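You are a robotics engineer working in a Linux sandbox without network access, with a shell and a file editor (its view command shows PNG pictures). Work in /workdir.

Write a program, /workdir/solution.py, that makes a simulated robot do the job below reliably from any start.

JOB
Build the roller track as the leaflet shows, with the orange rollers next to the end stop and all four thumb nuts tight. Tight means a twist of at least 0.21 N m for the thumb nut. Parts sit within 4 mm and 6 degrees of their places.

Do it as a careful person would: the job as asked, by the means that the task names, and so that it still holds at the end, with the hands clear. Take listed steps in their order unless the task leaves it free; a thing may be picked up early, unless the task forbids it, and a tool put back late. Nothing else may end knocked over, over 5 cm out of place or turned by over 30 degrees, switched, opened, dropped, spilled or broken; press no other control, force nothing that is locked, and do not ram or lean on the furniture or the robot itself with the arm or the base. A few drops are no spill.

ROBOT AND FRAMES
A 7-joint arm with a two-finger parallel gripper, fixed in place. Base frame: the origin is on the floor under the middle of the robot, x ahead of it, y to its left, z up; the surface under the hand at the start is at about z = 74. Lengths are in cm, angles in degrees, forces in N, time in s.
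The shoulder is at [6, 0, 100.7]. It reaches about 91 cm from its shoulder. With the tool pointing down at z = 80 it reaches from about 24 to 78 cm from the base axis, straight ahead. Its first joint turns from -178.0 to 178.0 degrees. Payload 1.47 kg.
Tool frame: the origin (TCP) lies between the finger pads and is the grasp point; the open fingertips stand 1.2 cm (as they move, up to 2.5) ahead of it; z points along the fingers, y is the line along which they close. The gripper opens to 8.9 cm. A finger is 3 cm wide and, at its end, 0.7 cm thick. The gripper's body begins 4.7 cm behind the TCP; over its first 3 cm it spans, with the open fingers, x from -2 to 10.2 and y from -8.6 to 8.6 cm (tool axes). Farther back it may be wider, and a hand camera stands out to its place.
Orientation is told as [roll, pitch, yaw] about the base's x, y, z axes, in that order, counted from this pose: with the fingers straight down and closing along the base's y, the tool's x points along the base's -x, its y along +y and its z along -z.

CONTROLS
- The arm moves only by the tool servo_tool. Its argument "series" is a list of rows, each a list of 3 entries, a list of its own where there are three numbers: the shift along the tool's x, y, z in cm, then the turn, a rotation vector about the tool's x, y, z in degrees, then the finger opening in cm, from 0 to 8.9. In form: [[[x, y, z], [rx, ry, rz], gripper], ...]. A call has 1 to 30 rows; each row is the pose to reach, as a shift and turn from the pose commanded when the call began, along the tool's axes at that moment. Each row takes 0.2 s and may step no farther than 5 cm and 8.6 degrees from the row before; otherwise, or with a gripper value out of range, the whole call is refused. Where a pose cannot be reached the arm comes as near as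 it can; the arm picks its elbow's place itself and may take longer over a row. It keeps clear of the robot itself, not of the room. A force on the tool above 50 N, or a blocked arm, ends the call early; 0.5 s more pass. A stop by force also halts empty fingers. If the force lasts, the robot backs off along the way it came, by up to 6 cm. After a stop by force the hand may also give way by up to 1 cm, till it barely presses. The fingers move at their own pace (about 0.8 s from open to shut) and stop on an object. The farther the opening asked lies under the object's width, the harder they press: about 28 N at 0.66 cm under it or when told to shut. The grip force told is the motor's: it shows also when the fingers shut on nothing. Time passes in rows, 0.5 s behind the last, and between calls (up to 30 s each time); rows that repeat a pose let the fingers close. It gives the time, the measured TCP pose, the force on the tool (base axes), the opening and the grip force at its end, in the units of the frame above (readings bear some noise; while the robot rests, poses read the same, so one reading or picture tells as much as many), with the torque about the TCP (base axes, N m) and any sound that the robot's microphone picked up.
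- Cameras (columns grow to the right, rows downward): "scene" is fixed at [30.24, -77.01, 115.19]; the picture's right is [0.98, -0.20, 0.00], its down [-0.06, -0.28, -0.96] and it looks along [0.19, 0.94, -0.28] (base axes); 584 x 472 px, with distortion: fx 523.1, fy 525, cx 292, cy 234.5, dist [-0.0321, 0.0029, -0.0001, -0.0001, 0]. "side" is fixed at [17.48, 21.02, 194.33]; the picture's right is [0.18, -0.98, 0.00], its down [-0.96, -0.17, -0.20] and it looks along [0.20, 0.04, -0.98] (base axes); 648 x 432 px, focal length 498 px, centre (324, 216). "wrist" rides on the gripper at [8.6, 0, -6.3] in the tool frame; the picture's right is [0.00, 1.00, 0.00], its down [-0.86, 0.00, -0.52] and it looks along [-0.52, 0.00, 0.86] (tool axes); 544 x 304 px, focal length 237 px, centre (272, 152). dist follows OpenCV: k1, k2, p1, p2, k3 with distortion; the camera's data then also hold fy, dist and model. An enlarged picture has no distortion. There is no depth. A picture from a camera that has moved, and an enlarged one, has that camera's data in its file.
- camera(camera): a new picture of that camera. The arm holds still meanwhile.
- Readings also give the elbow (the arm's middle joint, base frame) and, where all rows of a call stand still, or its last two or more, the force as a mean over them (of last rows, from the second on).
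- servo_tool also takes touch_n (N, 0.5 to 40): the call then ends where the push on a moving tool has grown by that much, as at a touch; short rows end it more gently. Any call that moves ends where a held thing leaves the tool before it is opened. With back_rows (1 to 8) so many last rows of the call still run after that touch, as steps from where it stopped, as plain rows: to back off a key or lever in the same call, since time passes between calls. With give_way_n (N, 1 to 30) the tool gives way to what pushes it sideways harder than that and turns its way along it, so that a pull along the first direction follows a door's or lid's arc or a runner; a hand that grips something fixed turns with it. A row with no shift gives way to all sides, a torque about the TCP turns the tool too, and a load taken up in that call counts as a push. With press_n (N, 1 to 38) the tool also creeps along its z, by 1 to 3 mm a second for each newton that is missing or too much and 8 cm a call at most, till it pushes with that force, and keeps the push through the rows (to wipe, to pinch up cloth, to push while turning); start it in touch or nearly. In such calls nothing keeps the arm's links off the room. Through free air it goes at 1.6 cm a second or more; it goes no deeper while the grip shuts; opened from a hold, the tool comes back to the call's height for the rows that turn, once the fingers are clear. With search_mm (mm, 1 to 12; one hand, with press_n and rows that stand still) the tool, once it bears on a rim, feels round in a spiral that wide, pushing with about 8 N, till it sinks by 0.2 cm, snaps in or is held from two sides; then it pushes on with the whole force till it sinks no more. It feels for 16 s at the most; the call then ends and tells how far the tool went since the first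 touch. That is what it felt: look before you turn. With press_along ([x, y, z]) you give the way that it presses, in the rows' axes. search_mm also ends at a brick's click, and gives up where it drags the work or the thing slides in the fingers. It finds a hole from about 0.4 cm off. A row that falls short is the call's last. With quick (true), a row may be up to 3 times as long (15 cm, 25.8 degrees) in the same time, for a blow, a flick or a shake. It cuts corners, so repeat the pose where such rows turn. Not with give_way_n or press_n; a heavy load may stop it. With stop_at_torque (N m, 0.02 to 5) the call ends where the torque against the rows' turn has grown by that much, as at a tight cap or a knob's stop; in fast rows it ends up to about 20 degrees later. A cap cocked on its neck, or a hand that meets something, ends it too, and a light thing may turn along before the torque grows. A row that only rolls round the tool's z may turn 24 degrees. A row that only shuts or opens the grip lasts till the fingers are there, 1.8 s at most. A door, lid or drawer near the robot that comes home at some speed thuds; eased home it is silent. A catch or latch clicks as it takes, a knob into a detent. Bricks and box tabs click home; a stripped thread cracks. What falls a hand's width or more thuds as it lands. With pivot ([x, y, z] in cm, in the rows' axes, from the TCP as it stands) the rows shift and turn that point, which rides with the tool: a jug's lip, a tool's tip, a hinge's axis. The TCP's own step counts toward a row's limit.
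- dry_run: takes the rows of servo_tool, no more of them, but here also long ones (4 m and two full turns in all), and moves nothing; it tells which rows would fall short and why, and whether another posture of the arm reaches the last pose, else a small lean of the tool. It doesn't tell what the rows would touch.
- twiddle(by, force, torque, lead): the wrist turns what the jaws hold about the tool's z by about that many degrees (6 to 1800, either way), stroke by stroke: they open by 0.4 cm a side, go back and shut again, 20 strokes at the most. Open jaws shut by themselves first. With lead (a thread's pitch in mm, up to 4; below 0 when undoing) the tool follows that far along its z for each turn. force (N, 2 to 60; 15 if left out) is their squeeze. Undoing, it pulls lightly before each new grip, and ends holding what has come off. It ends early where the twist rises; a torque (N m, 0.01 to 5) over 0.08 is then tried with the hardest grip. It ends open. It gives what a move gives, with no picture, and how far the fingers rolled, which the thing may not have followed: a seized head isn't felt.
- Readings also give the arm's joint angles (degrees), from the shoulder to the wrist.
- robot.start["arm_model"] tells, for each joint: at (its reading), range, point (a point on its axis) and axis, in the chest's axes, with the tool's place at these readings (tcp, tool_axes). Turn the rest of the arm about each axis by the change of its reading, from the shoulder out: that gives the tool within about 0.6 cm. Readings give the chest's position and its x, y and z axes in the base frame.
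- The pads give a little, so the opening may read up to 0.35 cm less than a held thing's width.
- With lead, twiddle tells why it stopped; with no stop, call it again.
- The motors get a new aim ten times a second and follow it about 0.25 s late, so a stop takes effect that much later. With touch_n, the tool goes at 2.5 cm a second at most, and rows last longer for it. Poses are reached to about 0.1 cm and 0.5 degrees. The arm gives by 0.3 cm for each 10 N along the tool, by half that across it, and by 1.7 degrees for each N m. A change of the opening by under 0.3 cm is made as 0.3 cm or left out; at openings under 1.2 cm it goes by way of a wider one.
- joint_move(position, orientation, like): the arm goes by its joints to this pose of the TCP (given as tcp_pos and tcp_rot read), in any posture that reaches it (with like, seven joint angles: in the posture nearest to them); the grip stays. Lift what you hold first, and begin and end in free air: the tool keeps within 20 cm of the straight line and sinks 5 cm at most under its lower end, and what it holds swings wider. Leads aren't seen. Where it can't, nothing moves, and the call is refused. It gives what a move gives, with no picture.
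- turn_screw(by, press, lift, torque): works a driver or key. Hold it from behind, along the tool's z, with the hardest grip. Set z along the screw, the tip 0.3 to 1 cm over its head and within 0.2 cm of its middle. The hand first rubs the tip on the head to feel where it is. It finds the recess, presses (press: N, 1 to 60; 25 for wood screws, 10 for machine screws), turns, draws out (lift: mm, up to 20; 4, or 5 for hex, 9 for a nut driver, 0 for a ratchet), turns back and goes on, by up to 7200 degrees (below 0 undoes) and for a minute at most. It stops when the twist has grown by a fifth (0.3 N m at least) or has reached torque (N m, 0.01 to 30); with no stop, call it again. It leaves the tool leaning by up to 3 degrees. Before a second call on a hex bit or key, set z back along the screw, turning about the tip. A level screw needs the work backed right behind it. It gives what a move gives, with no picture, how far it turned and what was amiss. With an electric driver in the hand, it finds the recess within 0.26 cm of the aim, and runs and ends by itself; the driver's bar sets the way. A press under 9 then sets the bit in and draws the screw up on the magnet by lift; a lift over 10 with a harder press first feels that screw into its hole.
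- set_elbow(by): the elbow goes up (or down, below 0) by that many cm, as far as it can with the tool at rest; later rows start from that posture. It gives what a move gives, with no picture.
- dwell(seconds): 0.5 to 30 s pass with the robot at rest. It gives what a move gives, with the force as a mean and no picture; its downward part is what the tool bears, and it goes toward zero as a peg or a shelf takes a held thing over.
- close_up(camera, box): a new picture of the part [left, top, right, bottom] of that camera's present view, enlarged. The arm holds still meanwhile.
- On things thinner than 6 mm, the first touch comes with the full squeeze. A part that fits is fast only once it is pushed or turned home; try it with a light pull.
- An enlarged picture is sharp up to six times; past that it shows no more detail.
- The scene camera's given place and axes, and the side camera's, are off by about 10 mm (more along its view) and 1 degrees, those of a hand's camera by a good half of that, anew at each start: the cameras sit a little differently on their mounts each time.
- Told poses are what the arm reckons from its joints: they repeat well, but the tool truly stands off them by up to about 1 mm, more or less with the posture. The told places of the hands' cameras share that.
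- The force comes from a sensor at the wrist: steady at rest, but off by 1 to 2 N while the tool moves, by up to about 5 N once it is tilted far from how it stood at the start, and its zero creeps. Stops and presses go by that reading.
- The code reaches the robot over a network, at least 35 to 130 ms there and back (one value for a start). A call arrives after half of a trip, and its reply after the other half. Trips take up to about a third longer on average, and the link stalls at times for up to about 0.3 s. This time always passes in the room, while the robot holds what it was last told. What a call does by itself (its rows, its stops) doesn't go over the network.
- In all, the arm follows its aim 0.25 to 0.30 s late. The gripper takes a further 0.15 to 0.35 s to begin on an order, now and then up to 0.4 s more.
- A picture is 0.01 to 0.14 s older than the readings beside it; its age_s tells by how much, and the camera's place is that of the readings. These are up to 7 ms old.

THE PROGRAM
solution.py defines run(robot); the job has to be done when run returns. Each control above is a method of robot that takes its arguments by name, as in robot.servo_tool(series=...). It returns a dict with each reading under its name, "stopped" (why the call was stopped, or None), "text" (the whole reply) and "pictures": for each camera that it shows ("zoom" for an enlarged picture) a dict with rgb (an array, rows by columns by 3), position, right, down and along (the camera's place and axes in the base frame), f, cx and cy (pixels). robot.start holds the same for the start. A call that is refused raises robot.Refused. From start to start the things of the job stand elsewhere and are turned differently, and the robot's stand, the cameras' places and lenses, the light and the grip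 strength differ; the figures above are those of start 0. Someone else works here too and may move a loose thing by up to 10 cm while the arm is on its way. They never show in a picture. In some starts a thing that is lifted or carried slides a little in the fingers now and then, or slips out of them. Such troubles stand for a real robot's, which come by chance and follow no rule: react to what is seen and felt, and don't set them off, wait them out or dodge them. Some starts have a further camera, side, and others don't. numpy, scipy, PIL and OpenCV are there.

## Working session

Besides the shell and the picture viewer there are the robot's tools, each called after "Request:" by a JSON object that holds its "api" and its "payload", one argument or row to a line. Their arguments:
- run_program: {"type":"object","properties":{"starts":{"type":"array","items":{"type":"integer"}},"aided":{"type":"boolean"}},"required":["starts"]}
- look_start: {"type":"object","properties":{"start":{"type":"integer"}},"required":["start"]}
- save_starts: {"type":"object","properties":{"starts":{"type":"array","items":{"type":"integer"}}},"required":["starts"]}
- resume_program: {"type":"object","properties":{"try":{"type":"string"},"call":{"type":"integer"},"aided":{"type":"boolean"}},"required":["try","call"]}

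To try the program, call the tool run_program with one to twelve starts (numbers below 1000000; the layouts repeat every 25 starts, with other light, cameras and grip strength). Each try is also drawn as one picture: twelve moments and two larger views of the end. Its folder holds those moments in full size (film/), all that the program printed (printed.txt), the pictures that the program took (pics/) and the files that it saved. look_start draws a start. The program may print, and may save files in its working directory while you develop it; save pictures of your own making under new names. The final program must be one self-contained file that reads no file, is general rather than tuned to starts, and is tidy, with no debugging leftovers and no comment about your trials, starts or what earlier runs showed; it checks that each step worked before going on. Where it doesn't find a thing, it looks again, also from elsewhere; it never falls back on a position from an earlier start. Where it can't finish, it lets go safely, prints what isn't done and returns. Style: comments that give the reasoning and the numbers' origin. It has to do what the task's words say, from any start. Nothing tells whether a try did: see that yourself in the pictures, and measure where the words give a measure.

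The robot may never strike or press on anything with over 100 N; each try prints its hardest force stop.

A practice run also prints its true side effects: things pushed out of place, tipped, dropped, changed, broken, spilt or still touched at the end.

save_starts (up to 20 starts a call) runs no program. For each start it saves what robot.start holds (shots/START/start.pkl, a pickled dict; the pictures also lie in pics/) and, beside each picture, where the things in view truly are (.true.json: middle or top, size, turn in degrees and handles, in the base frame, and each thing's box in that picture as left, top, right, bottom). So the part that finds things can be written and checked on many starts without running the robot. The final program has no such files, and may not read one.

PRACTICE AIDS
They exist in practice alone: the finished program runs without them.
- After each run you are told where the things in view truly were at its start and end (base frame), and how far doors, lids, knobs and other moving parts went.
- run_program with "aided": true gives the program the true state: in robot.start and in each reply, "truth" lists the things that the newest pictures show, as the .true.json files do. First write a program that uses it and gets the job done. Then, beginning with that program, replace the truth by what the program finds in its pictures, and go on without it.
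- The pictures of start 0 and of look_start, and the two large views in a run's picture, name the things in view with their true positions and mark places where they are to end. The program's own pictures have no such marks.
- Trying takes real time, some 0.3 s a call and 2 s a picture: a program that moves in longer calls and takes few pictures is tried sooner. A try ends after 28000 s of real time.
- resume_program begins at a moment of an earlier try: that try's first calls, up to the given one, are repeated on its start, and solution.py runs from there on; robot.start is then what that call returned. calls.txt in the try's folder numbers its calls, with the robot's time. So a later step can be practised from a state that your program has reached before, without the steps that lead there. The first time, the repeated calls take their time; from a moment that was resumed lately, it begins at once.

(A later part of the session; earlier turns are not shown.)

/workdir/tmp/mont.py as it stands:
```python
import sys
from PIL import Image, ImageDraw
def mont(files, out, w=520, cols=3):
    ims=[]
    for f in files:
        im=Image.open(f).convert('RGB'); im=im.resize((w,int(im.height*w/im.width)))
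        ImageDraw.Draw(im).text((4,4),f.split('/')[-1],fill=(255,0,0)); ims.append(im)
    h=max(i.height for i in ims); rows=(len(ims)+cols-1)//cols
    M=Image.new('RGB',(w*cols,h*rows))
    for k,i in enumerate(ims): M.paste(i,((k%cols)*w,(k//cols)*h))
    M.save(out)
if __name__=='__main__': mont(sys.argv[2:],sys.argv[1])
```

View /workdir/tmp/m.png

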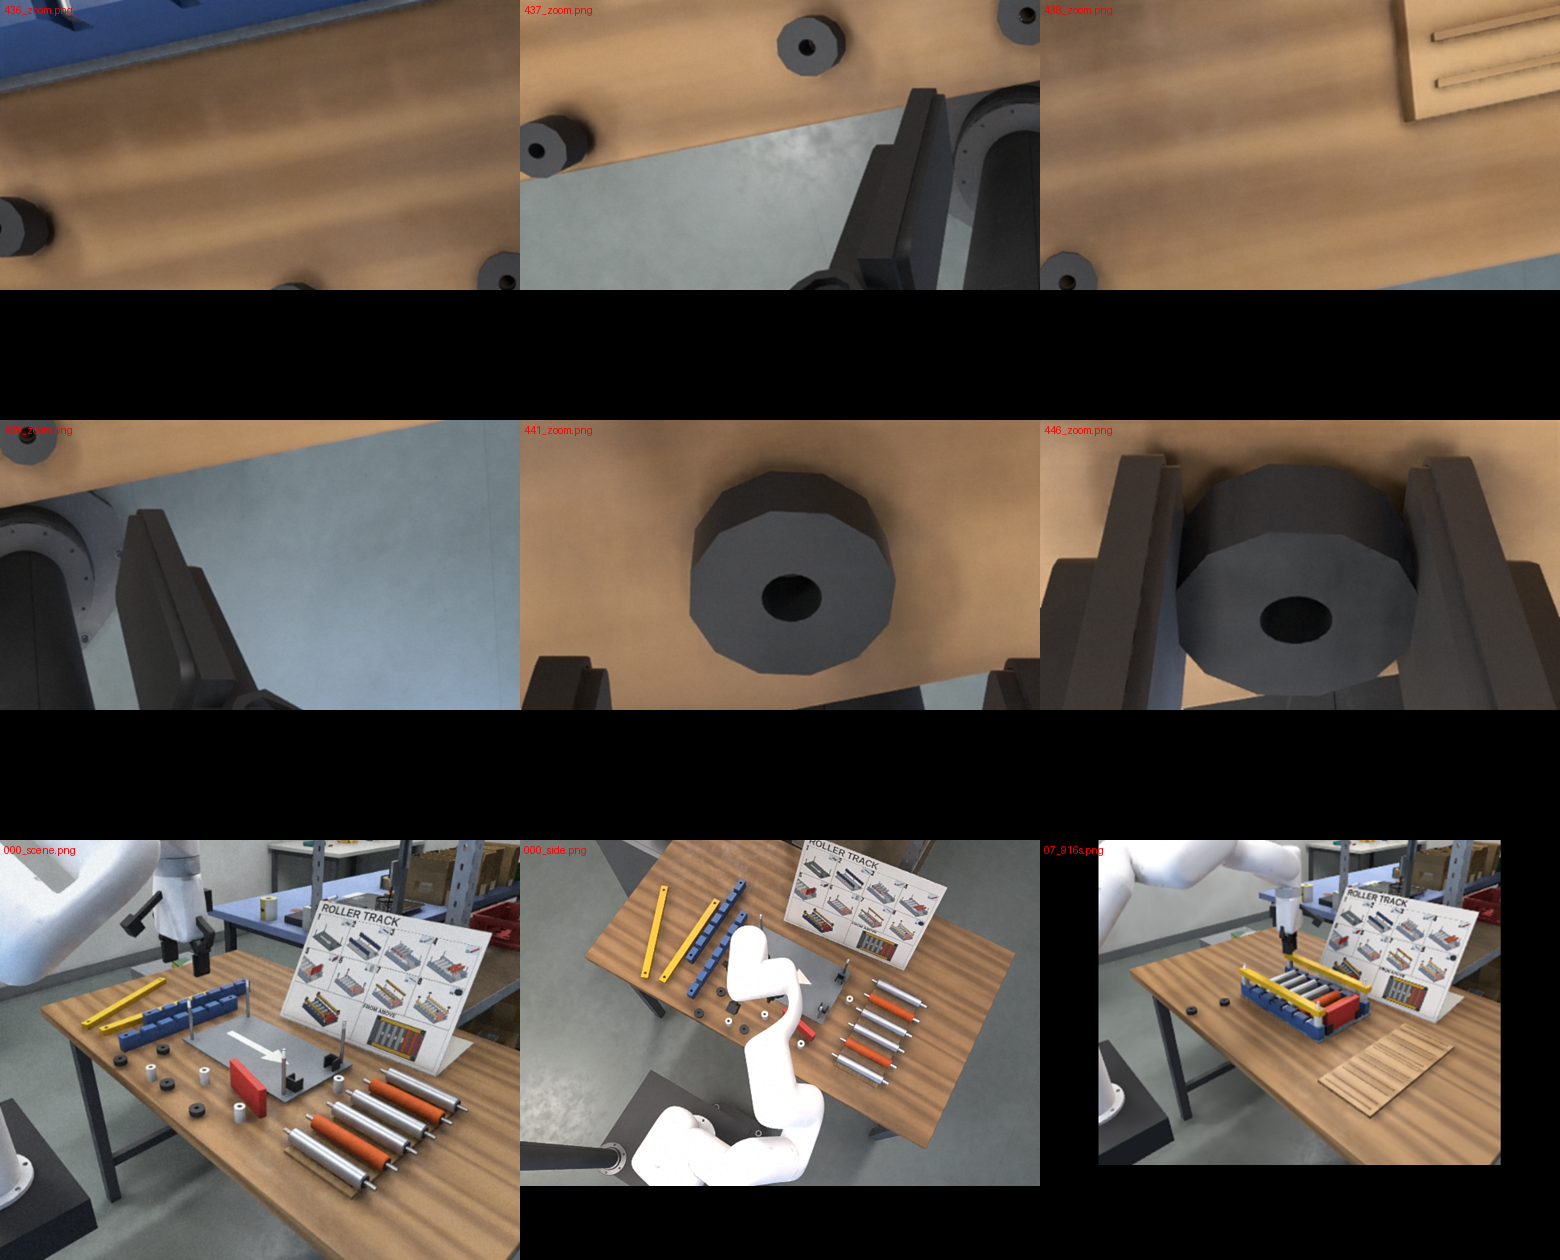

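```bash
cd /workdir; P=runs/063_start14/pics; python3 tmp/mont.py tmp/m.png $P/{896,897,898,899,931,932,933,934,969,970,971,972}_zoom.png; tail -5 runs/063_start14/calls.txt; for n in 888 896 901 906 913 919 924 931 936 944 949 954 959 964 969; do echo $n $(cut -c1-130 $P/${n}_zoom.json); done
```

```text
913 1866.2 s close_up
914 1885.4 s servo_tool
915 1887.4 s servo_tool
916 1889.2 s set_elbow
917 1893.6 s servo_tool
888 {"position": [46.48, -30.93, 118.67], "right": [0.003, -1.0, -0.0012], "down": [-1.0, -0.003, 0.0002], "along": [-0.0002, 0.0012,
896 {"position": [67.56, -39.93, 118.64], "right": [0.0034, -1.0, -0.0047], "down": [-1.0, -0.0034, 0.005], "along": [-0.005, 0.0047,
901 {"position": [67.66, -3.94, 118.69], "right": [0.0018, -1.0, -0.0021], "down": [-1.0, -0.0018, 0.0063], "along": [-0.0063, 0.0021,
906 {"position": [67.63, 32.08, 118.6], "right": [0.0009, -1.0, 0.0035], "down": [-1.0, -0.0008, 0.0011], "along": [-0.0011, -0.0035,
913 {"position": [46.61, 28.13, 118.71], "right": [0.0004, -1.0, 0.0032], "down": [-1.0, -0.0004, 0.0009], "along": [-0.0009, -0.0032,
919 {"position": [44.53, -3.97, 118.57], "right": [0.0026, -1.0, -0.0037], "down": [-1.0, -0.0027, 0.0047], "along": [-0.0047, 0.0037,
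924 {"position": [46.54, -35.93, 118.67], "right": [0.0031, -1.0, -0.0038], "down": [-1.0, -0.0031, 0.0045], "along": [-0.0045, 0.0038
931 {"position": [64.69, -4.58, 98.9], "right": [-0.0793, -0.9968, -0.0024], "down": [-0.9748, 0.0771, 0.2093], "along": [-0.2085, 0.0
936 {"position": [72.33, -4.28, 99.13], "right": [-0.0604, -0.9982, 0.0024], "down": [-0.9877, 0.0602, 0.1441], "along": [-0.144, 0.00
944 {"position": [67.41, -29.88, 118.76], "right": [-0.0, -1.0, 0.0015], "down": [-1.0, 0.0, -0.0026], "along": [0.0026, -0.0015, -1.0
949 {"position": [67.52, 5.98, 118.84], "right": [0.0002, -1.0, -0.004], "down": [-1.0, -0.0002, 0.002], "along": [-0.0019, 0.004, -1.
954 {"position": [67.46, 41.99, 118.78], "right": [0.0002, -1.0, -0.0035], "down": [-1.0, -0.0002, 0.0018], "along": [-0.0018, 0.0034,
959 {"position": [46.54, 37.95, 118.74], "right": [0.0073, -1.0, -0.0015], "down": [-1.0, -0.0073, 0.0039], "along": [-0.0039, 0.0015,
964 {"position": [44.49, 6.12, 118.83], "right": [0.0056, -1.0, 0.0006], "down": [-1.0, -0.0056, 0.0024], "along": [-0.0024, -0.0006,
969 {"position": [46.51, -25.98, 118.84], "right": [0.0002, -1.0, -0.0013], "down": [-1.0, -0.0002, 0.002], "along": [-0.002, 0.0014,
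```

View /workdir/tmp/m.png

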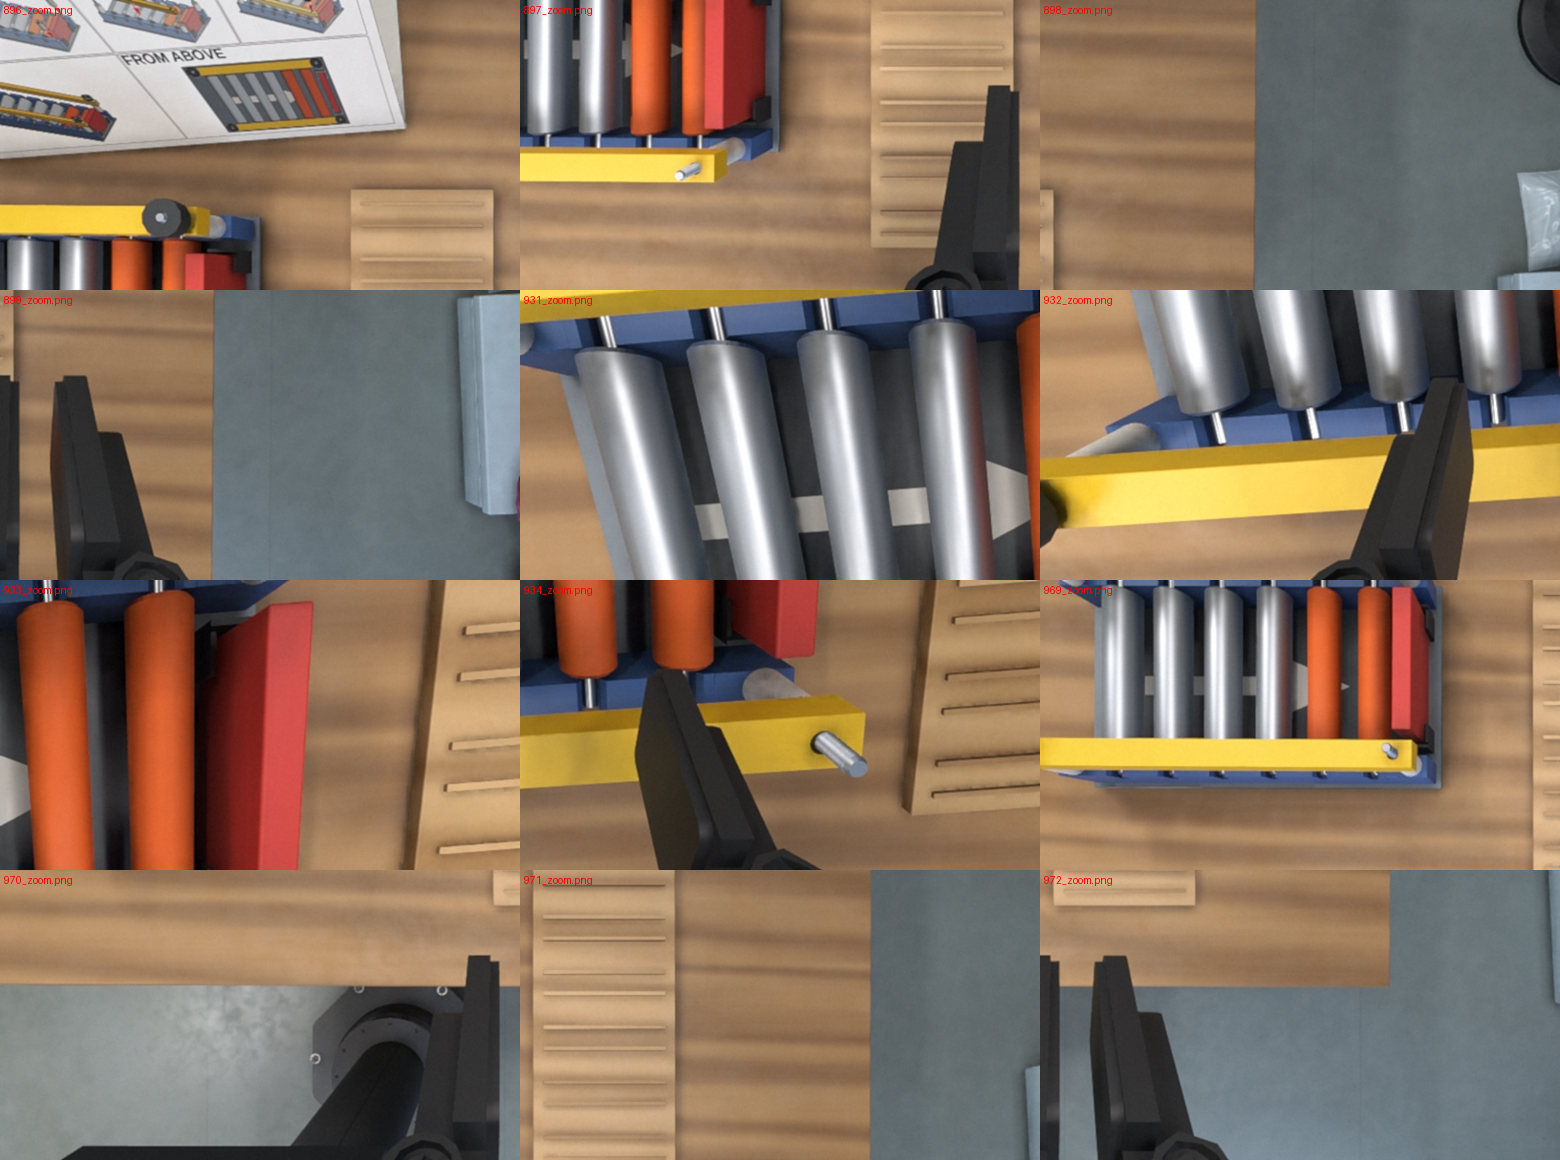

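```bash
cd /workdir; ls runs | wc -l; cat tmp/sum.py | head -40; grep -l -E "left the tool|not in the fingers" runs/*/printed.txt | wc -l; for f in $(grep -l -E "left the tool|not in the fingers" runs/0[3-6]*/printed.txt); do d=$(dirname $f); echo "$d: $(grep -E 'left the tool|not in the fingers|Not done|Stopped' $f | cut -c1-60 | tr '\n' '|')"; done | cut -c1-220
```

```text
186
import re,glob,sys
import numpy as np
for f in sorted(glob.glob(f'/workdir/runs/{sys.argv[1]}_*/log.txt')):
    L=open(f).read().split('\n'); name=f.split('/')[-2]
    tq=[(float(m[1]),float(m[2])) for l in L if (m:=re.match(r'TRACK .*q([\d.]+) max([\d.]+)',l))]
    ok=[t for t in tq if t[0]>0.4]
    n=lambda s: sum(s in l for l in L)
    print(name,'track',len(tq),'low',len(tq)-len(ok),'wide',n('TRACK wide'),'moved',n('MOVED'),'maxnoise',np.sort([t[1] for t in ok])[-3:],'search',n('search_mm'),'tight',n('TIGHT'),'elbow',n('set_e'),'joint',n('joint'))
    for l in L:
        if (m:=re.match(r'INSPECT (.*?) \[(.*?)\] \[(.*?)\] q([\d.]+)',l)):
            d=np.array(m[2].split(),float); r=np.array(m[3].split(),float)
            if np.linalg.norm(d)>0.27 or abs(r).max()>2.5 or float(m[4])<0.5: print('    ',l[:150])
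        if (m:=re.match(r'MEASURE (.*?) fitted \[(.*?)\] \[(.*?)\] q([\d.]+)',l)):
            d=np.array(m[2].split(),float)
            if np.linalg.norm(d)>0.3 or float(m[4])<0.55: print('    ',l[:150])
37
runs/031_start10: [96] stopped in row 7: the held thing left the tool; the com|
runs/031_start30: [92] stopped in row 5: the held thing left the tool; the com|[142] stopped in row 5: the held thing left the tool; the co|
runs/033_start29: [75] Trouble: stopped in row 4: the held thing left the tool|
runs/033_start36: [636] Trouble: stopped in row 5: the held thing left the too|[1008] Stopped: six tries at one step have failed|[1015] Not done: fit nut, fit nut|
runs/034_start36: [722] Trouble: the nut is not in the fingers|[774] Trouble: the nut is not in the fingers|
runs/037_start51: [100] Trouble: stopped in row 5: the held thing left the too|[351] Trouble: stopped in row 4: the held thing left the too|
runs/038_start53: [379] Trouble: the bar is not in the fingers|[395] Trouble: stopped in row 5: the held thing left the too|
runs/038_start54: [180] Trouble: stopped in row 27: the held thing left the to|[367] Stopped: six tries at one step have failed|[371] Not done: fit steel roller, fit orange roller, fit ora|
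runs/038_start59: [78] Trouble: stopped in row 18: the held thing left the too|
runs/038_start75: [294] Trouble: stopped in row 10: the held thing left the to|
runs/040_start80: [99] Trouble: stopped in row 8: the held thing left the tool|
runs/042_start80: [186] Trouble: stopped in row 8: the held thing left the too|
runs/044_start100: [248] Trouble: the rail is not in the fingers|[299] Trouble: the rail is not in the fingers|[350] Trouble: the rail is not in the fingers|[434] Trouble: the rail is not in the fingers|
runs/044_start101: [262] Trouble: the rail is not in the fingers|[316] Trouble: the rail is not in the fingers|[375] Trouble: the rail is not in the fingers|[435] Trouble: the rail is not in the fingers|[491] Trouble: th
runs/044_start102: [132] Trouble: stopped in row 12: the held thing left the to|
runs/047_start126: [193] Trouble: stopped in row 23: the held thing left the to|[284] Stopped: six tries at one step have failed|[287] Not done: fit steel roller, fit orange roller, fit ora|
runs/047_start127: [414] Trouble: stopped in row 8: the held thing left the too|
runs/047_start128: [392] Trouble: stopped in row 4: the held thing left the too|[620] Stopped: six tries at one step have failed|[623] Not done: fit bar, fit nut, fit nut, fit nut, fit nut|
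runs/047_start129: [182] Trouble: stopped in row 22: the held thing left the to|
runs/047_start131: [96] Trouble: stopped in row 5: the held thing left the tool|[316] Stopped: six tries at one step have failed|[319] Not done: fit rail, fit steel roller, fit steel roller|
runs/047_start132: [407] Trouble: stopped in row 6: the held thing left the too|
runs/047_start134: [273] Trouble: the sleeve is not in the fingers|
runs/053_start128: [317] Trouble: the sleeve is not in the fingers|
runs/053_start131: [374] Trouble: stopped in row 5: the held thing left the too|
runs/053_start152: [106] Trouble: stopped in row 10: the held thing left the to|[348] Trouble: stopped in row 5: the held thing left the too|[513] Stopped: six tries at one step have failed|[516] Not done: fit sleeve, fi
runs/053_start159: [253] Trouble: stopped in row 12: the held thing left the to|
runs/054_start152: [500] Trouble: stopped in row 18: the held thing left the to|
runs/055_start179: [407] Trouble: stopped in row 12: the held thing left the to|[704] Stopped: six tries at one step have failed|[708] Not done: fit bar, fit nut, fit nut, fit nut, fit nut|
runs/055_start180: [77] Trouble: stopped in row 25: the held thing left the too|
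runs/055_start186: [105] Trouble: stopped in row 5: the held thing left the too|[179] Stopped: six tries at one step have failed|[182] Not done: fit rail, fit steel roller, fit steel roller|
runs/058_start200: [130] Trouble: stopped in row 7: the held thing left the too|
runs/058_start202: [158] Trouble: stopped in row 8: the held thing left the too|
runs/058_start203: [161] Trouble: stopped in row 17: the held thing left the to|
runs/061_start235: [372] Trouble: stopped in row 7: the held thing left the too|
runs/063_start12: Trouble: the rail is not in the fingers|
runs/063_start14: Trouble: stopped in row 11: the held thing left the tool; th|Stopped: six tries at one step have failed|Not done: fit nut|
```

```bash
cd /workdir; cat src/b_parts.py | sed -n 1,199p; cat tmp/dev.py
```

```text
# ---------------------------------------------------------------- the kit and the hand
# All sizes are the kit's own, measured in enlarged pictures.  A part's frame has its origin
# in the part's middle, x along a long part and z up.  The plate's frame lies in the middle
# of its top face, with x along the arrow.

PLATE_THICKNESS = 0.8
STUD_X, STUD_Y, STUD_HEIGHT = 15.0, 8.5, 9.9
STUDS = [(x, y) for y in (STUD_Y, -STUD_Y) for x in (-STUD_X, STUD_X)]
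SLOTS, SLOT_WIDTH, SLOT_DEPTH = 4.6 * (np.arange(6) - 2.5), 0.9, 1.3
RAIL_HEIGHT, SLEEVE_HEIGHT, BAR_HEIGHT, NUT_HEIGHT, STOP_HEIGHT = 3.6, 3.0, 1.6, 1.6, 6.2
ROLLER_RADIUS, ROLLER_AXIS_HEIGHT = 1.35, 2.7
TRAY_THICKNESS = 0.8
LEAN = rot(-X * 30)  # of the leaflet, which stands behind the plate
ARROW = [(-12, -0.9), (2, -0.9), (2, -2.7), (8, 0), (2, 2.7), (2, 0.9), (-12, 0.9)]


class Shape:
    """The edges by which a thing is located, as sample points with their tangents and the
    normals of the two faces that meet there."""

    def __init__(self, half, core, shiny=False):
        self.half, self.shiny = np.array(half, float), shiny
        self.enough = 0.35 if shiny else 0.48  # share of its edges to be found; bright steel shows fewer
        self.core = [(frame(), np.array(core, float))]  # solid: it hides the edges behind it
        self.samples = np.zeros((0, 4, 3))
        self.cylinders = []

    def add(self, *columns):
        self.samples = np.concatenate([self.samples, np.stack(np.broadcast_arrays(*columns), 1)])

    def line(self, a, b, face, other, count=None):
        a, b = np.array(a, float), np.array(b, float)
        share = np.linspace(0.15, 0.85, count or int(np.clip(norm(b - a), 6, 24)))
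        self.add(a + share[:, None] * (b - a), unit(b - a), face, other)

    def circle(self, middle, face, radius, rim=False, count=24):
        """A circle on a face: a hole's mouth, or with `rim` the end of a cylinder."""
        angle = np.linspace(0, 2 * np.pi, count, endpoint=False)[:, None]
        out = np.cos(angle) * Y + np.sin(angle) * np.cross(face, Y)
        self.add(middle + radius * out, np.cross(face, out), face, out if rim else face)

    def block(self, middle=(0, 0, 0), top=True):
        for along in range(3):
            for i, j in itertools.product((-1, 1), repeat=2):
                face, other = i * np.eye(3)[along - 1], j * np.eye(3)[along - 2]
                if top or max(face[2], other[2]) < 1:
                    centre, way = middle + (face + other) * self.half, np.eye(3)[along] * self.half
                    self.line(centre - way, centre + way, face, other)

    def cylinder(self, a, b, radius, count):
        self.cylinders.append((np.array(a, float), np.array(b, float), radius, count))

    def include(self, other, pose):
        point, *directions = other.samples.transpose(1, 0, 2)
        self.add(apply(pose, point), *(np.array(directions) @ pose[:3, :3].T))
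        self.cylinders += [(apply(pose, a), apply(pose, b), *rest) for a, b, *rest in other.cylinders]
        self.core += placed(pose, other.core)

    def edges(self, pose, eye, screens):
        """Points and tangents of the edges that the eye sees, in the thing's own frame."""
        own_eye = apply(inv(pose), eye)
        point, tangent, face, other = self.samples.transpose(1, 0, 2)
        sight = unit(own_eye - point)
        facing = np.maximum((face * sight).sum(1), (other * sight).sum(1)) > 0.03
        points, tangents = [point[facing]], [tangent[facing]]
        for a, b, radius, count in self.cylinders:  # a cylinder's outline depends on the eye
            axis = unit(b - a)
            across = own_eye - a - (own_eye - a) @ axis * axis
            if norm(across) > 1.5 * radius:
                sine = radius / norm(across)
                for side in (-1, 1):
                    out = sine * unit(across) + side * np.sqrt(1 - sine ** 2) * np.cross(axis, unit(across))
                    points.append(a + np.linspace(0.1, 0.9, count)[:, None] * (b - a) + radius * out)
                    tangents.append(np.tile(axis, (count, 1)))
        points, tangents = np.vstack(points), np.vstack(tangents)
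        seen = ~hidden(apply(pose, points), eye, list(screens) + placed(pose, self.core))
        return points[seen], tangents[seen]


def plate_shape():
    shape = Shape((17, 10, PLATE_THICKNESS / 2), (0, 0, 0))
    shape.block(middle=-Z * PLATE_THICKNESS / 2)
    for a, b in zip(ARROW, ARROW[1:] + ARROW[:1]):
        shape.line((*a, 0.02), (*b, 0.02), Z, Z, count=20)
    for x, y in STUDS:
        shape.cylinder((x, y, 0), (x, y, STUD_HEIGHT), 0.4, 12)
    return shape


def leaflet_shape():
    """The leaflet's lower edge, 42 long and on a foot 0.3 thick, and the lower part of its sides."""
    shape, face, foot = Shape((21, 0, 0), (0, 0, 0)), LEAN @ -Y, 0.3 * Z
    shape.line(foot - 28 * X, foot + 28 * X, face, face, count=40)  # its samples span the middle 70 %
    for end in (foot + 21 * X, foot - 21 * X):
        shape.line(end, end + LEAN @ Z * 9, face, face, count=20)
    return shape


def teeth_shape(face):
    """Where the slots cross a rail's top; with its chamfers a slot is 1.4 wide."""
    shape = Shape((16.5, 1.0, RAIL_HEIGHT / 2), (0, 0, 0))
    for x in np.r_[SLOTS - 0.7, SLOTS + 0.7]:
        shape.line(face * RAIL_HEIGHT / 2 + (x, -1, 0), face * RAIL_HEIGHT / 2 + (x, 1, 0), face, face)
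    return shape


def rail_shape(toppled=False):
    top = RAIL_HEIGHT / 2
    shape = Shape((16.5, 1.0, top), (16.4, 0.9, top - 0.1))
    shape.block(top=False)
    shape.include(teeth_shape(Z), np.eye(4))
    for side in (-1, 1):
        shape.line((16.5 * side, -1, top), (16.5 * side, 1, top), Z, Z)
        for a, b in zip([-16.5, *(SLOTS + 0.7)], [*(SLOTS - 0.7), 16.5]):
            shape.line((a, side, top), (b, side, top), Z, side * Y)
    for x, face in itertools.product((-STUD_X, STUD_X), (Z, -Z)):
        shape.circle(x * X + top * face, face, 0.46)
    for x, side in itertools.product(SLOTS, (Y, -Y)) if toppled else ():  # it shows the slots' outline
        outline = side + np.array([(x + i * SLOT_WIDTH / 2, 0, top - depth)
                                   for i, depth in ((-1, 0.3), (-1, SLOT_DEPTH), (1, SLOT_DEPTH), (1, 0.3))])
        for a, b in zip(outline, outline[1:]):
            shape.line(a, b, side, side)
    return shape


def bar_shape():
    shape = Shape((16.5, 1.1, BAR_HEIGHT / 2), (16.4, 1.0, 0.7))
    shape.block()
    for x, face in itertools.product((-STUD_X, STUD_X), (Z, -Z)):
        shape.circle(x * X + BAR_HEIGHT / 2 * face, face, 0.46)
    return shape


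def stop_shape():
    shape = Shape((6.0, 0.8, STOP_HEIGHT / 2), (5.9, 0.7, 3.0))
    shape.block()
    return shape


def roller_shape(axle=0.4, body=1.39, shiny=False):
    shape = Shape((9.3, ROLLER_RADIUS, ROLLER_RADIUS), (7.2, 0.9, 0.9), shiny)
    shape.cylinder(-7.1 * X, 7.1 * X, body, 16)
    for end in (X, -X):
        shape.circle(7.1 * end, end, 1.39, rim=True)
        shape.circle(7.3 * end, end, 1.1, rim=True)  # the chamfer ends at the black bearing
        shape.cylinder(7.5 * end, 9.2 * end, axle, 8)
        shape.circle(9.3 * end, end, axle, rim=True, count=12)
    return shape


def ring_shape(radius, height, bore, collar=0.0):
    """A sleeve, or a nut's head, which stands on a narrow collar."""
    shape = Shape((radius, radius, height / 2), (0.65 * radius, 0.65 * radius, height / 2 - collar - 0.1))
    top, bottom = Z * height / 2, Z * (collar - height / 2)
    shape.cylinder(bottom, top, radius, 8)
    for middle, face in ((top, Z), (bottom, -Z)):
        shape.circle(middle, face, radius, rim=True, count=36)
        shape.circle(middle, face, bore)
    return shape


PLATE, LEAFLET = plate_shape(), leaflet_shape()
# Bright steel mirrors the wood along its outline, so on the bench it looks 0.1 slimmer.
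ON_WOOD = {'steel roller': roller_shape(0.3, 1.29, True), 'orange roller': roller_shape(0.3, 1.39, True)}
SHAPES = {'rail': rail_shape(), 'steel roller': roller_shape(), 'orange roller': roller_shape(),
          'end stop': stop_shape(), 'sleeve': ring_shape(1.0, SLEEVE_HEIGHT, 0.44),
          'bar': bar_shape(), 'nut': ring_shape(1.48, NUT_HEIGHT, 0.42, 0.5)}
TOPPLED_SHAPES = {**SHAPES, 'rail': rail_shape(toppled=True), 'nut': ring_shape(1.48, NUT_HEIGHT, 0.42, 0.5)}
TOPPLED_SHAPES['nut'].include(ring_shape(0.79, 0.5, 0.42), frame(-0.55 * Z))  # it shows its bright collar
COUNTS = {'rail': 2, 'steel roller': 4, 'orange roller': 2, 'end stop': 1, 'sleeve': 4,
          'bar': 2, 'nut': 4}
RINGS = ('sleeve', 'nut')
ROLLERS = ('steel roller', 'orange roller')


def fingertip(opening):
    """How far the tips stand ahead of the TCP: the fingers swing on links 5.5 long."""
    return np.sqrt(5.5 ** 2 - (opening / 2 - 0.9) ** 2) - 3.0


def finger_boxes(opening):
    tip, boxes = fingertip(opening), []
    for side in (-1, 1):
        pad = side * opening / 2
        boxes += [box(-1.6, 1.6, pad, pad + side * 0.7, tip - 0.9, tip),
                  box(-1.6, 1.6, pad, pad + side * 1.35, tip - 4.0, tip - 0.9),
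                  box(-1.6, 1.6, pad, pad + side * 2.3, tip - 5.0, tip - 4.0),
                  box(-1.2, 1.2, pad, pad + side * 3.6, tip - 6.0, tip - 5.0),
                  box(-1.0, 1.0, pad, pad + side * 5.1, tip - 9.0, tip - 6.0)]
    return boxes


HAND = [box(-2.7, 2.7, -5.2, 5.2, -8.0, -4.7), box(-3.8, 3.8, -5.2, 5.2, -15.0, -8.0),
        box(7.5, 11.8, -1.5, 1.5, -10.8, -5.8),  # the camera
        box(3.0, 8.6, -0.7, 0.7, -13.0, -8.5),  # its stalk
        box(-6.0, -3.0, -2.5, 2.5, -12.5, -8.2),  # the box on the other side
        box(-5.0, 5.0, -5.0, 5.0, -28.0, -15.0)]  # the wrist
HAND_SKIN = skin(HAND, 0.8)  # so close that no stud passes between its points

# ================= development harness
import pickle, time, os, traceback
np.set_printoptions(suppress=True, precision=2, linewidth=200)
NAMES={'slotted side rail':'rail','guide bar':'bar','steel roller':'steel roller','brake roller':'orange roller','spacer sleeve':'sleeve','end stop':'end stop','thumb nut':'nut'}
import builtins
LOG = open('log.txt', 'w')
def log(*a): builtins.print(*a, file=LOG, flush=True)
def say(*a): log('SAY', *a); builtins.print(*a)
def print(*a): say(f'[{SPY[0].n+BASE[0]}]', *a)
class Spy:
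    def __init__(s, robot):
        s.r = robot; s.start = robot.start; s.Refused = robot.Refused; s.n = 0; s.truth = None; s.job = None; s.t = 0
    def __getattr__(s, k):
        f = getattr(s.r, k)
        def call(**kw):
            r = f(**kw); s.n += 1
            if r.get('truth') is not None: s.truth = r['truth']
            if 'tcp_pos' in r:
                s.t = r['time_s']
                P = s.job.bench.plate if s.job else None
                p = np.array(r['tcp_pos']) if P is None else apply(inv(P), r['tcp_pos'])
                o = {a: b for a, b in kw.items() if a not in ('series','position','orientation','like','press_along')}
                extra = [l.split('; the commanded')[0] for l in r['text'].split('\n') if not l.startswith('joints allow') and l.split(':')[0] not in ('time_s','mean force','tcp_pos','tcp_rot','force','moment','gripper_width','grip_force','joint angles','elbow','chest position','chest axes')]
                log(f"  #{s.n+BASE[0]} t{s.t:.0f} {k[:5]} {len(kw.get('series', []))} {o or ''} p{p} F{r['force']} M{r['moment']} w{r['gripper_width']} g{r['grip_force']} J{np.round(r['joint angles']).astype(int).tolist()}", '|'.join(extra)[:260])
                if 'heard' in r['text']: say(f'[{s.n+BASE[0]}]', [l for l in extra if 'heard' in l])
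            return r
        return call
def pv(pose): return f'{pose[:3,3]} {rotvec(pose[:3,:3])}'
def overlay(tag, shape, pose, view):
    im = view.rgb.astype(np.uint8).copy()
    im = cv2.resize(im, None, fx=1.5, fy=1.5)
    for p in view.edges(shape, pose, [])[1]: cv2.circle(im, tuple(((p + 0.5) * 1.5).astype(int)), 1, (0, 255, 0), -1)
    cv2.imwrite(f'ov_{SPY[0].n+BASE[0]:04d}_{tag}.jpg', im[..., ::-1])
def wrapm(cls, name, after=None, before=None):
    f = getattr(cls, name)
    def g(self, *a, **k):
        if before: before(self, *a, **k)
        t = time.process_time()
        r = f(self, *a, **k)
        CPU[0] = time.process_time() - t
        if after: after(self, r, *a, **k)
        return r
    setattr(cls, name, g)
SPY = [None]; LAST = [None]; CPU = [0]; BASE = [0]
wrapm(Arm, 'close_up', lambda s, r, *a: LAST.__setitem__(0, r))
def true_of(name, place):
    T = [t for t in (SPY[0].truth or []) if NAMES.get(t['name']) == name]
    if not T: return ''
    t = min(T, key=lambda t: norm(np.array(t['centre']) - place))
    return f"TRUE{np.array(t['centre']) - place} yaw{t['yaw']} tilt{t['tilt']}" if norm(np.array(t['centre']) - place) < 3 or name != 'nut' else ''
def _insp(s, r):
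    g = s.held; d = inv(g.hold) @ r[0] @ g.bias
    log('INSPECT', g.part.name, pv(d), f'q{r[1]:.2f}', true_of(g.part.name, (LAST[0].tool @ g.hold)[:3,3]))
    overlay('hand', SHAPES[g.part.name], LAST[0].tool @ r[0], LAST[0])
wrapm(Job, 'sight_in_hand', _insp)
def _meas(s, r, part, views, rise=0, **k):
    if len(views) == 1:
        log('MEASURE', part.name, 'fitted' if part.fitted else 'loose', pv(inv(part.pose) @ r[0]), f'q{r[1]:.2f}', true_of(part.name, part.place))
        overlay('seat' if part.fitted else 'hover', part.shape, r[0], views[0])
wrapm(Bench, 'measure', _meas)
wrapm(Bench, 'recognise', lambda s, r, v: log('RECOGNISE', len(s.parts), f'cpu{CPU[0]:.1f}'))
wrapm(Job, 'lower', lambda s, r, seat, lowest: log('LOWER', f'h{s.height():.2f}', (inv(s.held.end) @ s.arm.pose @ s.held.hold)[:2,3]))
def _plan(s, g, part, *a, **k):
    if g is None: log('PLAN', part.name, 'NONE', f'cpu{CPU[0]:.1f}'); return
    t = inv(g.hold); a = s.arm
    log(f"PLAN {part.name} at {s.bench.local(part.place)} p{np.degrees(np.arcsin(t[2,0])):.0f} tip{apply(t,[0,0,2.5])} r{np.degrees(np.arcsin(np.clip(g.start[2,1],-1,1))):.0f}/{np.degrees(np.arcsin(np.clip(g.end[2,1],-1,1))):.0f} sw{a.swing(g.start@t):.0f}/{a.swing(g.end@t):.0f} o{g.opening} cpu{CPU[0]:.1f}")
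wrapm(Planner, 'grasp', _plan)
wrapm(Planner, 'errand', lambda s, g, part: log('ERRAND', part.name, g and (g.start[2,2].round(1), g.end[2,2].round(1), s.bench.local(g.start[:3,3]), s.bench.local(g.end[:3,3])), f'cpu{CPU[0]:.1f}'))
wrapm(Planner, 'stroke', lambda s, r, seat: log('STROKE', 4*(len(r)-1), f'p{np.degrees(np.arcsin(r[0][2,0])):.0f} sw{s.arm.swing(r[0]):.0f} cpu{CPU[0]:.1f}'))
def _complete(s, seat):
    log('====', seat.name, s.bench.local(seat.pose[:3,3])); save(s)
wrapm(Job, 'complete', None, _complete)
def save(job):
    r = job.arm.robot
    st = {k: v for k, v in r.start.items() if k != 'truth'}
    b = job.bench
    d = dict(leaflet=b.leaflet, site=b.site, start=st, arm={k: v for k, v in job.arm.__dict__.items() if k != 'robot'}, plate=b.plate, level=b.level, grooves=b.grooves,
             parts=[{k: v for k, v in p.__dict__.items() if k != 'shape'} for p in b.parts])
    pickle.dump(d, open(f'state_{r.n + BASE[0]}.pkl', 'wb')); log('STATE', r.n + BASE[0])
def load(robot, path):
    d = pickle.load(open(path, 'rb')); BASE[0] = int(path.split('_')[-1][:-4])
    spy = Spy(robot); spy.start = d['start']; job = Job(spy); spy.job = job; SPY[0] = spy
    job.arm.__dict__.update(d['arm']); b = job.bench; b.plate, b.level = d['plate'], d['level']
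    b.grooves = d['grooves'] if 'grooves' in d else [shifted(t[0], Z*1.75) for t in d['tray']]
    for p in d['parts']:
        b.parts.append(Part(p['name'], p['pose'])); b.parts[-1].__dict__.update(p)
    b.site = d.get('site', b.plate); b.leaflet = d.get('leaflet', b.site @ frame((0, 19, -0.8))); job.seats = b.seats = leaflet_steps(b.plate)
    for seat in job.seats:
        for p in b.parts:
            if p.fitted and p.name == seat.name and norm(p.place - seat.pose[:3,3]) < 1.2: seat.part = p
    return job
def guarded(f):
    try: f()
    except Exception as e: say('FAILED', repr(e)); log(traceback.format_exc())
def fresh(robot):
    spy = Spy(robot); job = Job(spy); spy.job = job; SPY[0] = spy
    return job
wrapm(Job, 'hook', lambda s, r, seat, tilt: (log('HOOK', tilt, f'h{s.height():.2f}'),))
def _fallen0(s, name, place, views): pickle.dump((name, place, [v.__dict__ for v in views], [p.__dict__ for p in s.parts], s.plate, s.site, s.leaflet, s.grooves, s.level, SPY[0].truth), open(f'fallen_{SPY[0].n+BASE[0]}.pkl', 'wb'))
def _fallen(s, r, name, place, views):
    p = s.parts[-1]
    if p.askew:
        say('FALLEN', name, pv(inv(s.site) @ p.pose), true_of(name, p.place), f'cpu{CPU[0]:.0f}')
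        for k, v in enumerate(views): overlay(f'fallen{k}', p.shape, p.pose, v)
    else: say('FALLEN none', f'cpu{CPU[0]:.0f}', [(s.local(t['centre']), t['yaw'], t['tilt']) for t in SPY[0].truth or [] if NAMES.get(t['name']) == name and all(norm(np.array(t['centre']) - p.place) > 0.7 for p in s.parts)])
wrapm(Bench, 'recognise_fallen', _fallen, _fallen0)
def _tight(s, r, seat, least): log('TIGHT', s.bench.local(seat.pose[:3,3]), round(seat.twist, 2))
wrapm(Job, 'pull_tight', _tight)

_refine = refine
LASTFIT = [None]
def refine(shape, pose, views, leeway, *a, **k):
    r = _refine(shape, pose, views, leeway, *a, **k); LASTFIT[0] = shape, r, views
    return r
def _track(s, r, views, screens=(), anywhere=False):
    shape, (pose, q), _ = LASTFIT[0]; P = s.plate
    log('TRACK', 'wide' * anywhere, pv(inv(P) @ pose), f'q{q:.2f} max{min(r[1], 99):.2f} cpu{CPU[0]:.1f}')
    if r[1] > 0.25: overlay('track', shape, pose, views[0])
wrapm(Bench, 'see_track', _track)
wrapm(Bench, 'move_track', lambda s, r, pose: log('MOVED'))
wrapm(Bench, 'locate_leaflet', lambda s, r, v: log('LEAFLET', pv(inv(s.site) @ s.leaflet), LASTFIT[0][1][1]))
_check = Job.check
def check(s, seat):
    part = seat.part
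    try: return _check(s, seat)
    finally:
        shape, (pose, q), views = LASTFIT[0]
        log('MEASURE', part.name, 'fitted', pv(inv(part.pose) @ pose), f'q{q:.2f}', len(views), true_of(part.name, part.place))
        overlay('seat', shape, pose, views[0])
Job.check = check
def _slide(s, g, part):
    if g is None: log('SLIDE NONE', f'cpu{CPU[0]:.1f}'); return
    _plan(s, g, part); log('SLIDE', g.width, round(gap(g.start, g.end)[0], 1))
wrapm(Planner, 'slide', _slide)
wrapm(Planner, 'drag', lambda s, r, part: log('DRAG', part.name, r and (s.bench.local(r[0][:3, 3]), r[1], r[0][2, :3])))
```

```bash
cd /workdir; cat mk.sh; cat tmp/inj.py; cat tmp/x8.py; cat tmp/x9.py; grep -E "====|STATE" runs/061_start225/log.txt | paste - - ; cat runs/053_start152/printed.txt; grep -n -B8 -A3 "left the tool" runs/053_start152/log.txt | cut -c1-200 | tail -16
```

```text
#!/bin/bash
# usage: mk.sh [experiment]  - builds solution.py, with the harness if an experiment is named
cd /workdir
if [ -n "$1" ]; then cat src/[a-y]_*.py tmp/dev.py tmp/$1.py > solution.py; else cat src/[a-z]_*.py > solution.py; fi
python3 -m py_compile solution.py && rm -rf __pycache__
def inject(job, names, seed, lo=0.3, hi=1.0):
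    rng = np.random.default_rng(seed); done = set(); hover = job.hover; arm = job.arm
    def dropping(seat):
        if seat.name not in names or id(seat) in done: return hover(seat)
        done.add(id(seat)); goal = job.tool_over(seat.rise + 0.7)[0]; arm.raise_elbow()
        poses = arm.path(job.aloft(arm.aim)[1:] + job.aloft(goal)[::-1], 2.5)
        k = int(rng.uniform(lo, hi) * len(poses)); share = k / len(poses)
        if k > 24: arm.follow(poses[:k - 24]); poses, k = poses[k - 24:], 24
        poses = (poses + [poses[-1]] * 5)[:k + 4]; rows = []
        for j, pose in enumerate(poses):
            c = inv(arm.aim) @ pose; rows.append([c[:3, 3].tolist(), rotvec(c[:3, :3]).tolist(), 0.0 if j < k - 1 else job.held.width + 0.7])
        arm.reading = arm.robot.servo_tool(series=rows); arm.aim = arm.pose; arm.opening = job.held.width + 0.7
        arm.reading = arm.robot.dwell(seconds=1)
        say('DROP', seat.name, f'{share:.2f}', job.bench.local((arm.pose @ job.held.hold)[:3, 3]))
        raise Trouble('dropped')
    job.hover = dropping
def seed_of(robot): return int(robot.start['pictures']['wrist']['rgb'].astype(int).sum())
def run(robot):
    job = load(robot, '/workdir/runs/058_start201/state_162.pkl')
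    def go():
        job.persist(job.complete, job.bench.seats[8]); say('IN')
    guarded(go); job.park()
def _skip(s, seat, *a): seat.twist = 0.3
Job.run_down = _skip; Job.pull_tight = _skip
def run(robot):
    guarded(fresh(robot).run)
==== rail [-0.   8.5  1.8]	STATE 64
==== rail [-0.  -8.5  1.8]	STATE 94
==== steel roller [-11.5   0.    2.7]	STATE 134
==== steel roller [-6.9  0.   2.7]	STATE 158
==== steel roller [-2.3 -0.   2.7]	STATE 178
==== steel roller [2.3 0.  2.7]	STATE 200
==== orange roller [ 6.9 -0.   2.7]	STATE 220
==== orange roller [11.5  0.   2.7]	STATE 240
==== end stop [15.   0.   3.1]	STATE 259
==== sleeve [-15.    8.5   5.1]	STATE 280
==== sleeve [15.   8.5  5.1]	STATE 305
==== sleeve [-15.   -8.5   5.1]	STATE 329
==== sleeve [15.  -8.5  5.1]	STATE 353
==== bar [-0.   8.5  7.4]	STATE 377
==== bar [-0.  -8.5  7.4]	STATE 402
==== nut [-15.    8.5   9. ]	STATE 427
==== nut [15.   8.5  9. ]	STATE 448
==== nut [-15.   -8.5   9. ]	STATE 473
==== nut [15.  -8.5  9. ]	STATE 499
[106] ['heard: thud']
[106] Trouble: stopped in row 10: the held thing left the tool; the commanded pose is now the measured one
FALLEN none cpu94 [(array([-21.71,  -8.16,   0.19]), 15.0, 90)]
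[348] Trouble: stopped in row 5: the held thing left the tool; the commanded pose is now the measured one
FALLEN none cpu2 [(array([ 22.2 , -18.4 ,   2.29]), -91.0, 0)]
[478] Trouble: the sleeve cannot be gripped as its place needs
[485] Trouble: the sleeve cannot be gripped as its place needs
[492] Trouble: the sleeve cannot be gripped as its place needs
[499] Trouble: the sleeve cannot be gripped as its place needs
[506] Trouble: the sleeve cannot be gripped as its place needs
[513] Trouble: the sleeve cannot be gripped as its place needs
[513] Stopped: six tries at one step have failed
[516] Not done: fit sleeve, fit bar, fit bar, fit nut, fit nut, fit nut, fit nut
72-  #108 t194 servo 7  p[-22.54  -5.94  18.29] F[-0.4, -0.1, 0.1] M[0.02, -0.06, -0.01] w0.61 g0.1 J[21, 23, -9, 92, 4, 65, 29] 
73-  #109 t200 servo 27  p[38.11 -3.89 33.3 ] F[-0.4, 0.1, -0.1] M[0.0, -0.06, 0.0] w0.79 g0.1 J[-36, 36, -14, 62, 37, 56, -60] 
--
284-RECOGNISE 19 cpu0.9
285-PLAN end stop at [ 22.74 -18.47   2.3 ] p-0 tip[0.  0.  1.2] r0/0 sw35/21 o2.8 cpu0.0
286-  #342 t712 servo 26  p[ 22.75 -18.53   9.99] F[-0.5, 0.5, 0.0] M[-0.06, -0.08, 0.0] w2.84 g0.1 J[-30, 22, -6, 109, 3, 49, -37] 
287-MEASURE end stop loose [-0.03 -0.08  0.  ] [0.   0.   0.05] q0.83 TRUE[ 0.07 -0.07 -0.01] yaw-91.0 tilt0
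288-  #344 t714 servo 4  p[ 22.76 -18.47   9.47] F[-0.6, 0.5, 0.0] M[-0.06, -0.1, 0.0] w2.84 g0.0 J[-30, 22, -6, 109, 3, 49, -37] 
289-  #345 t717 servo 12 {'touch_n': 5} p[ 22.8  -18.45   5.97] F[-0.5, 0.5, 0.1] M[-0.06, -0.09, 0.0] w2.84 g0.1 J[-30, 26, -6, 111, 4, 44, -38] 
290-  #346 t719 servo 4  p[ 22.81 -18.44   5.98] F[-0.4, 0.3, 0.3] M[-0.05, -0.05, 0.0] w1.58 g27.8 J[-30, 26, -6, 110, 4, 44, -38] 
291-INSPECT end stop [ 0.01 -0.01 -0.13] [-0.44 -0.07  0.28] q0.98 TRUE[ 0.12 -0.05 -0.05] yaw-91.0 tilt0
292:  #348 t720 servo 23  p[ 22.81 -18.43  15.28] F[-0.6, 0.6, 0.0] M[-0.07, -0.11, 0.0] w0.0 g20.2 J[-30, 18, -7, 106, 2, 57, -37] stopped in row 5: the held thing left the tool
293:SAY [348] Trouble: stopped in row 5: the held thing left the tool; the commanded pose is now the measured one
294-  #349 t722 servo 4  p[ 22.81 -18.43  15.27] F[-0.7, 0.4, 0.0] M[-0.05, -0.11, 0.0] w0.61 g0.0 J[-30, 18, -7, 106, 2, 57, -37] 
295-  #350 t724 servo 7  p[ 22.8  -18.51  19.31] F[-0.5, 0.5, -0.1] M[-0.07, -0.08, -0.01] w0.61 g0.1 J[-30, 15, -7, 102, 2, 63, -36] 
296-  #351 t728 servo 17  p[30.93 -0.11 34.14] F[-0.7, 0.3, -0.1] M[-0.03, -0.12, -0.02] w0.79 g0.0 J[-37, 38, -1, 53, 21, 65, -43] 
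```

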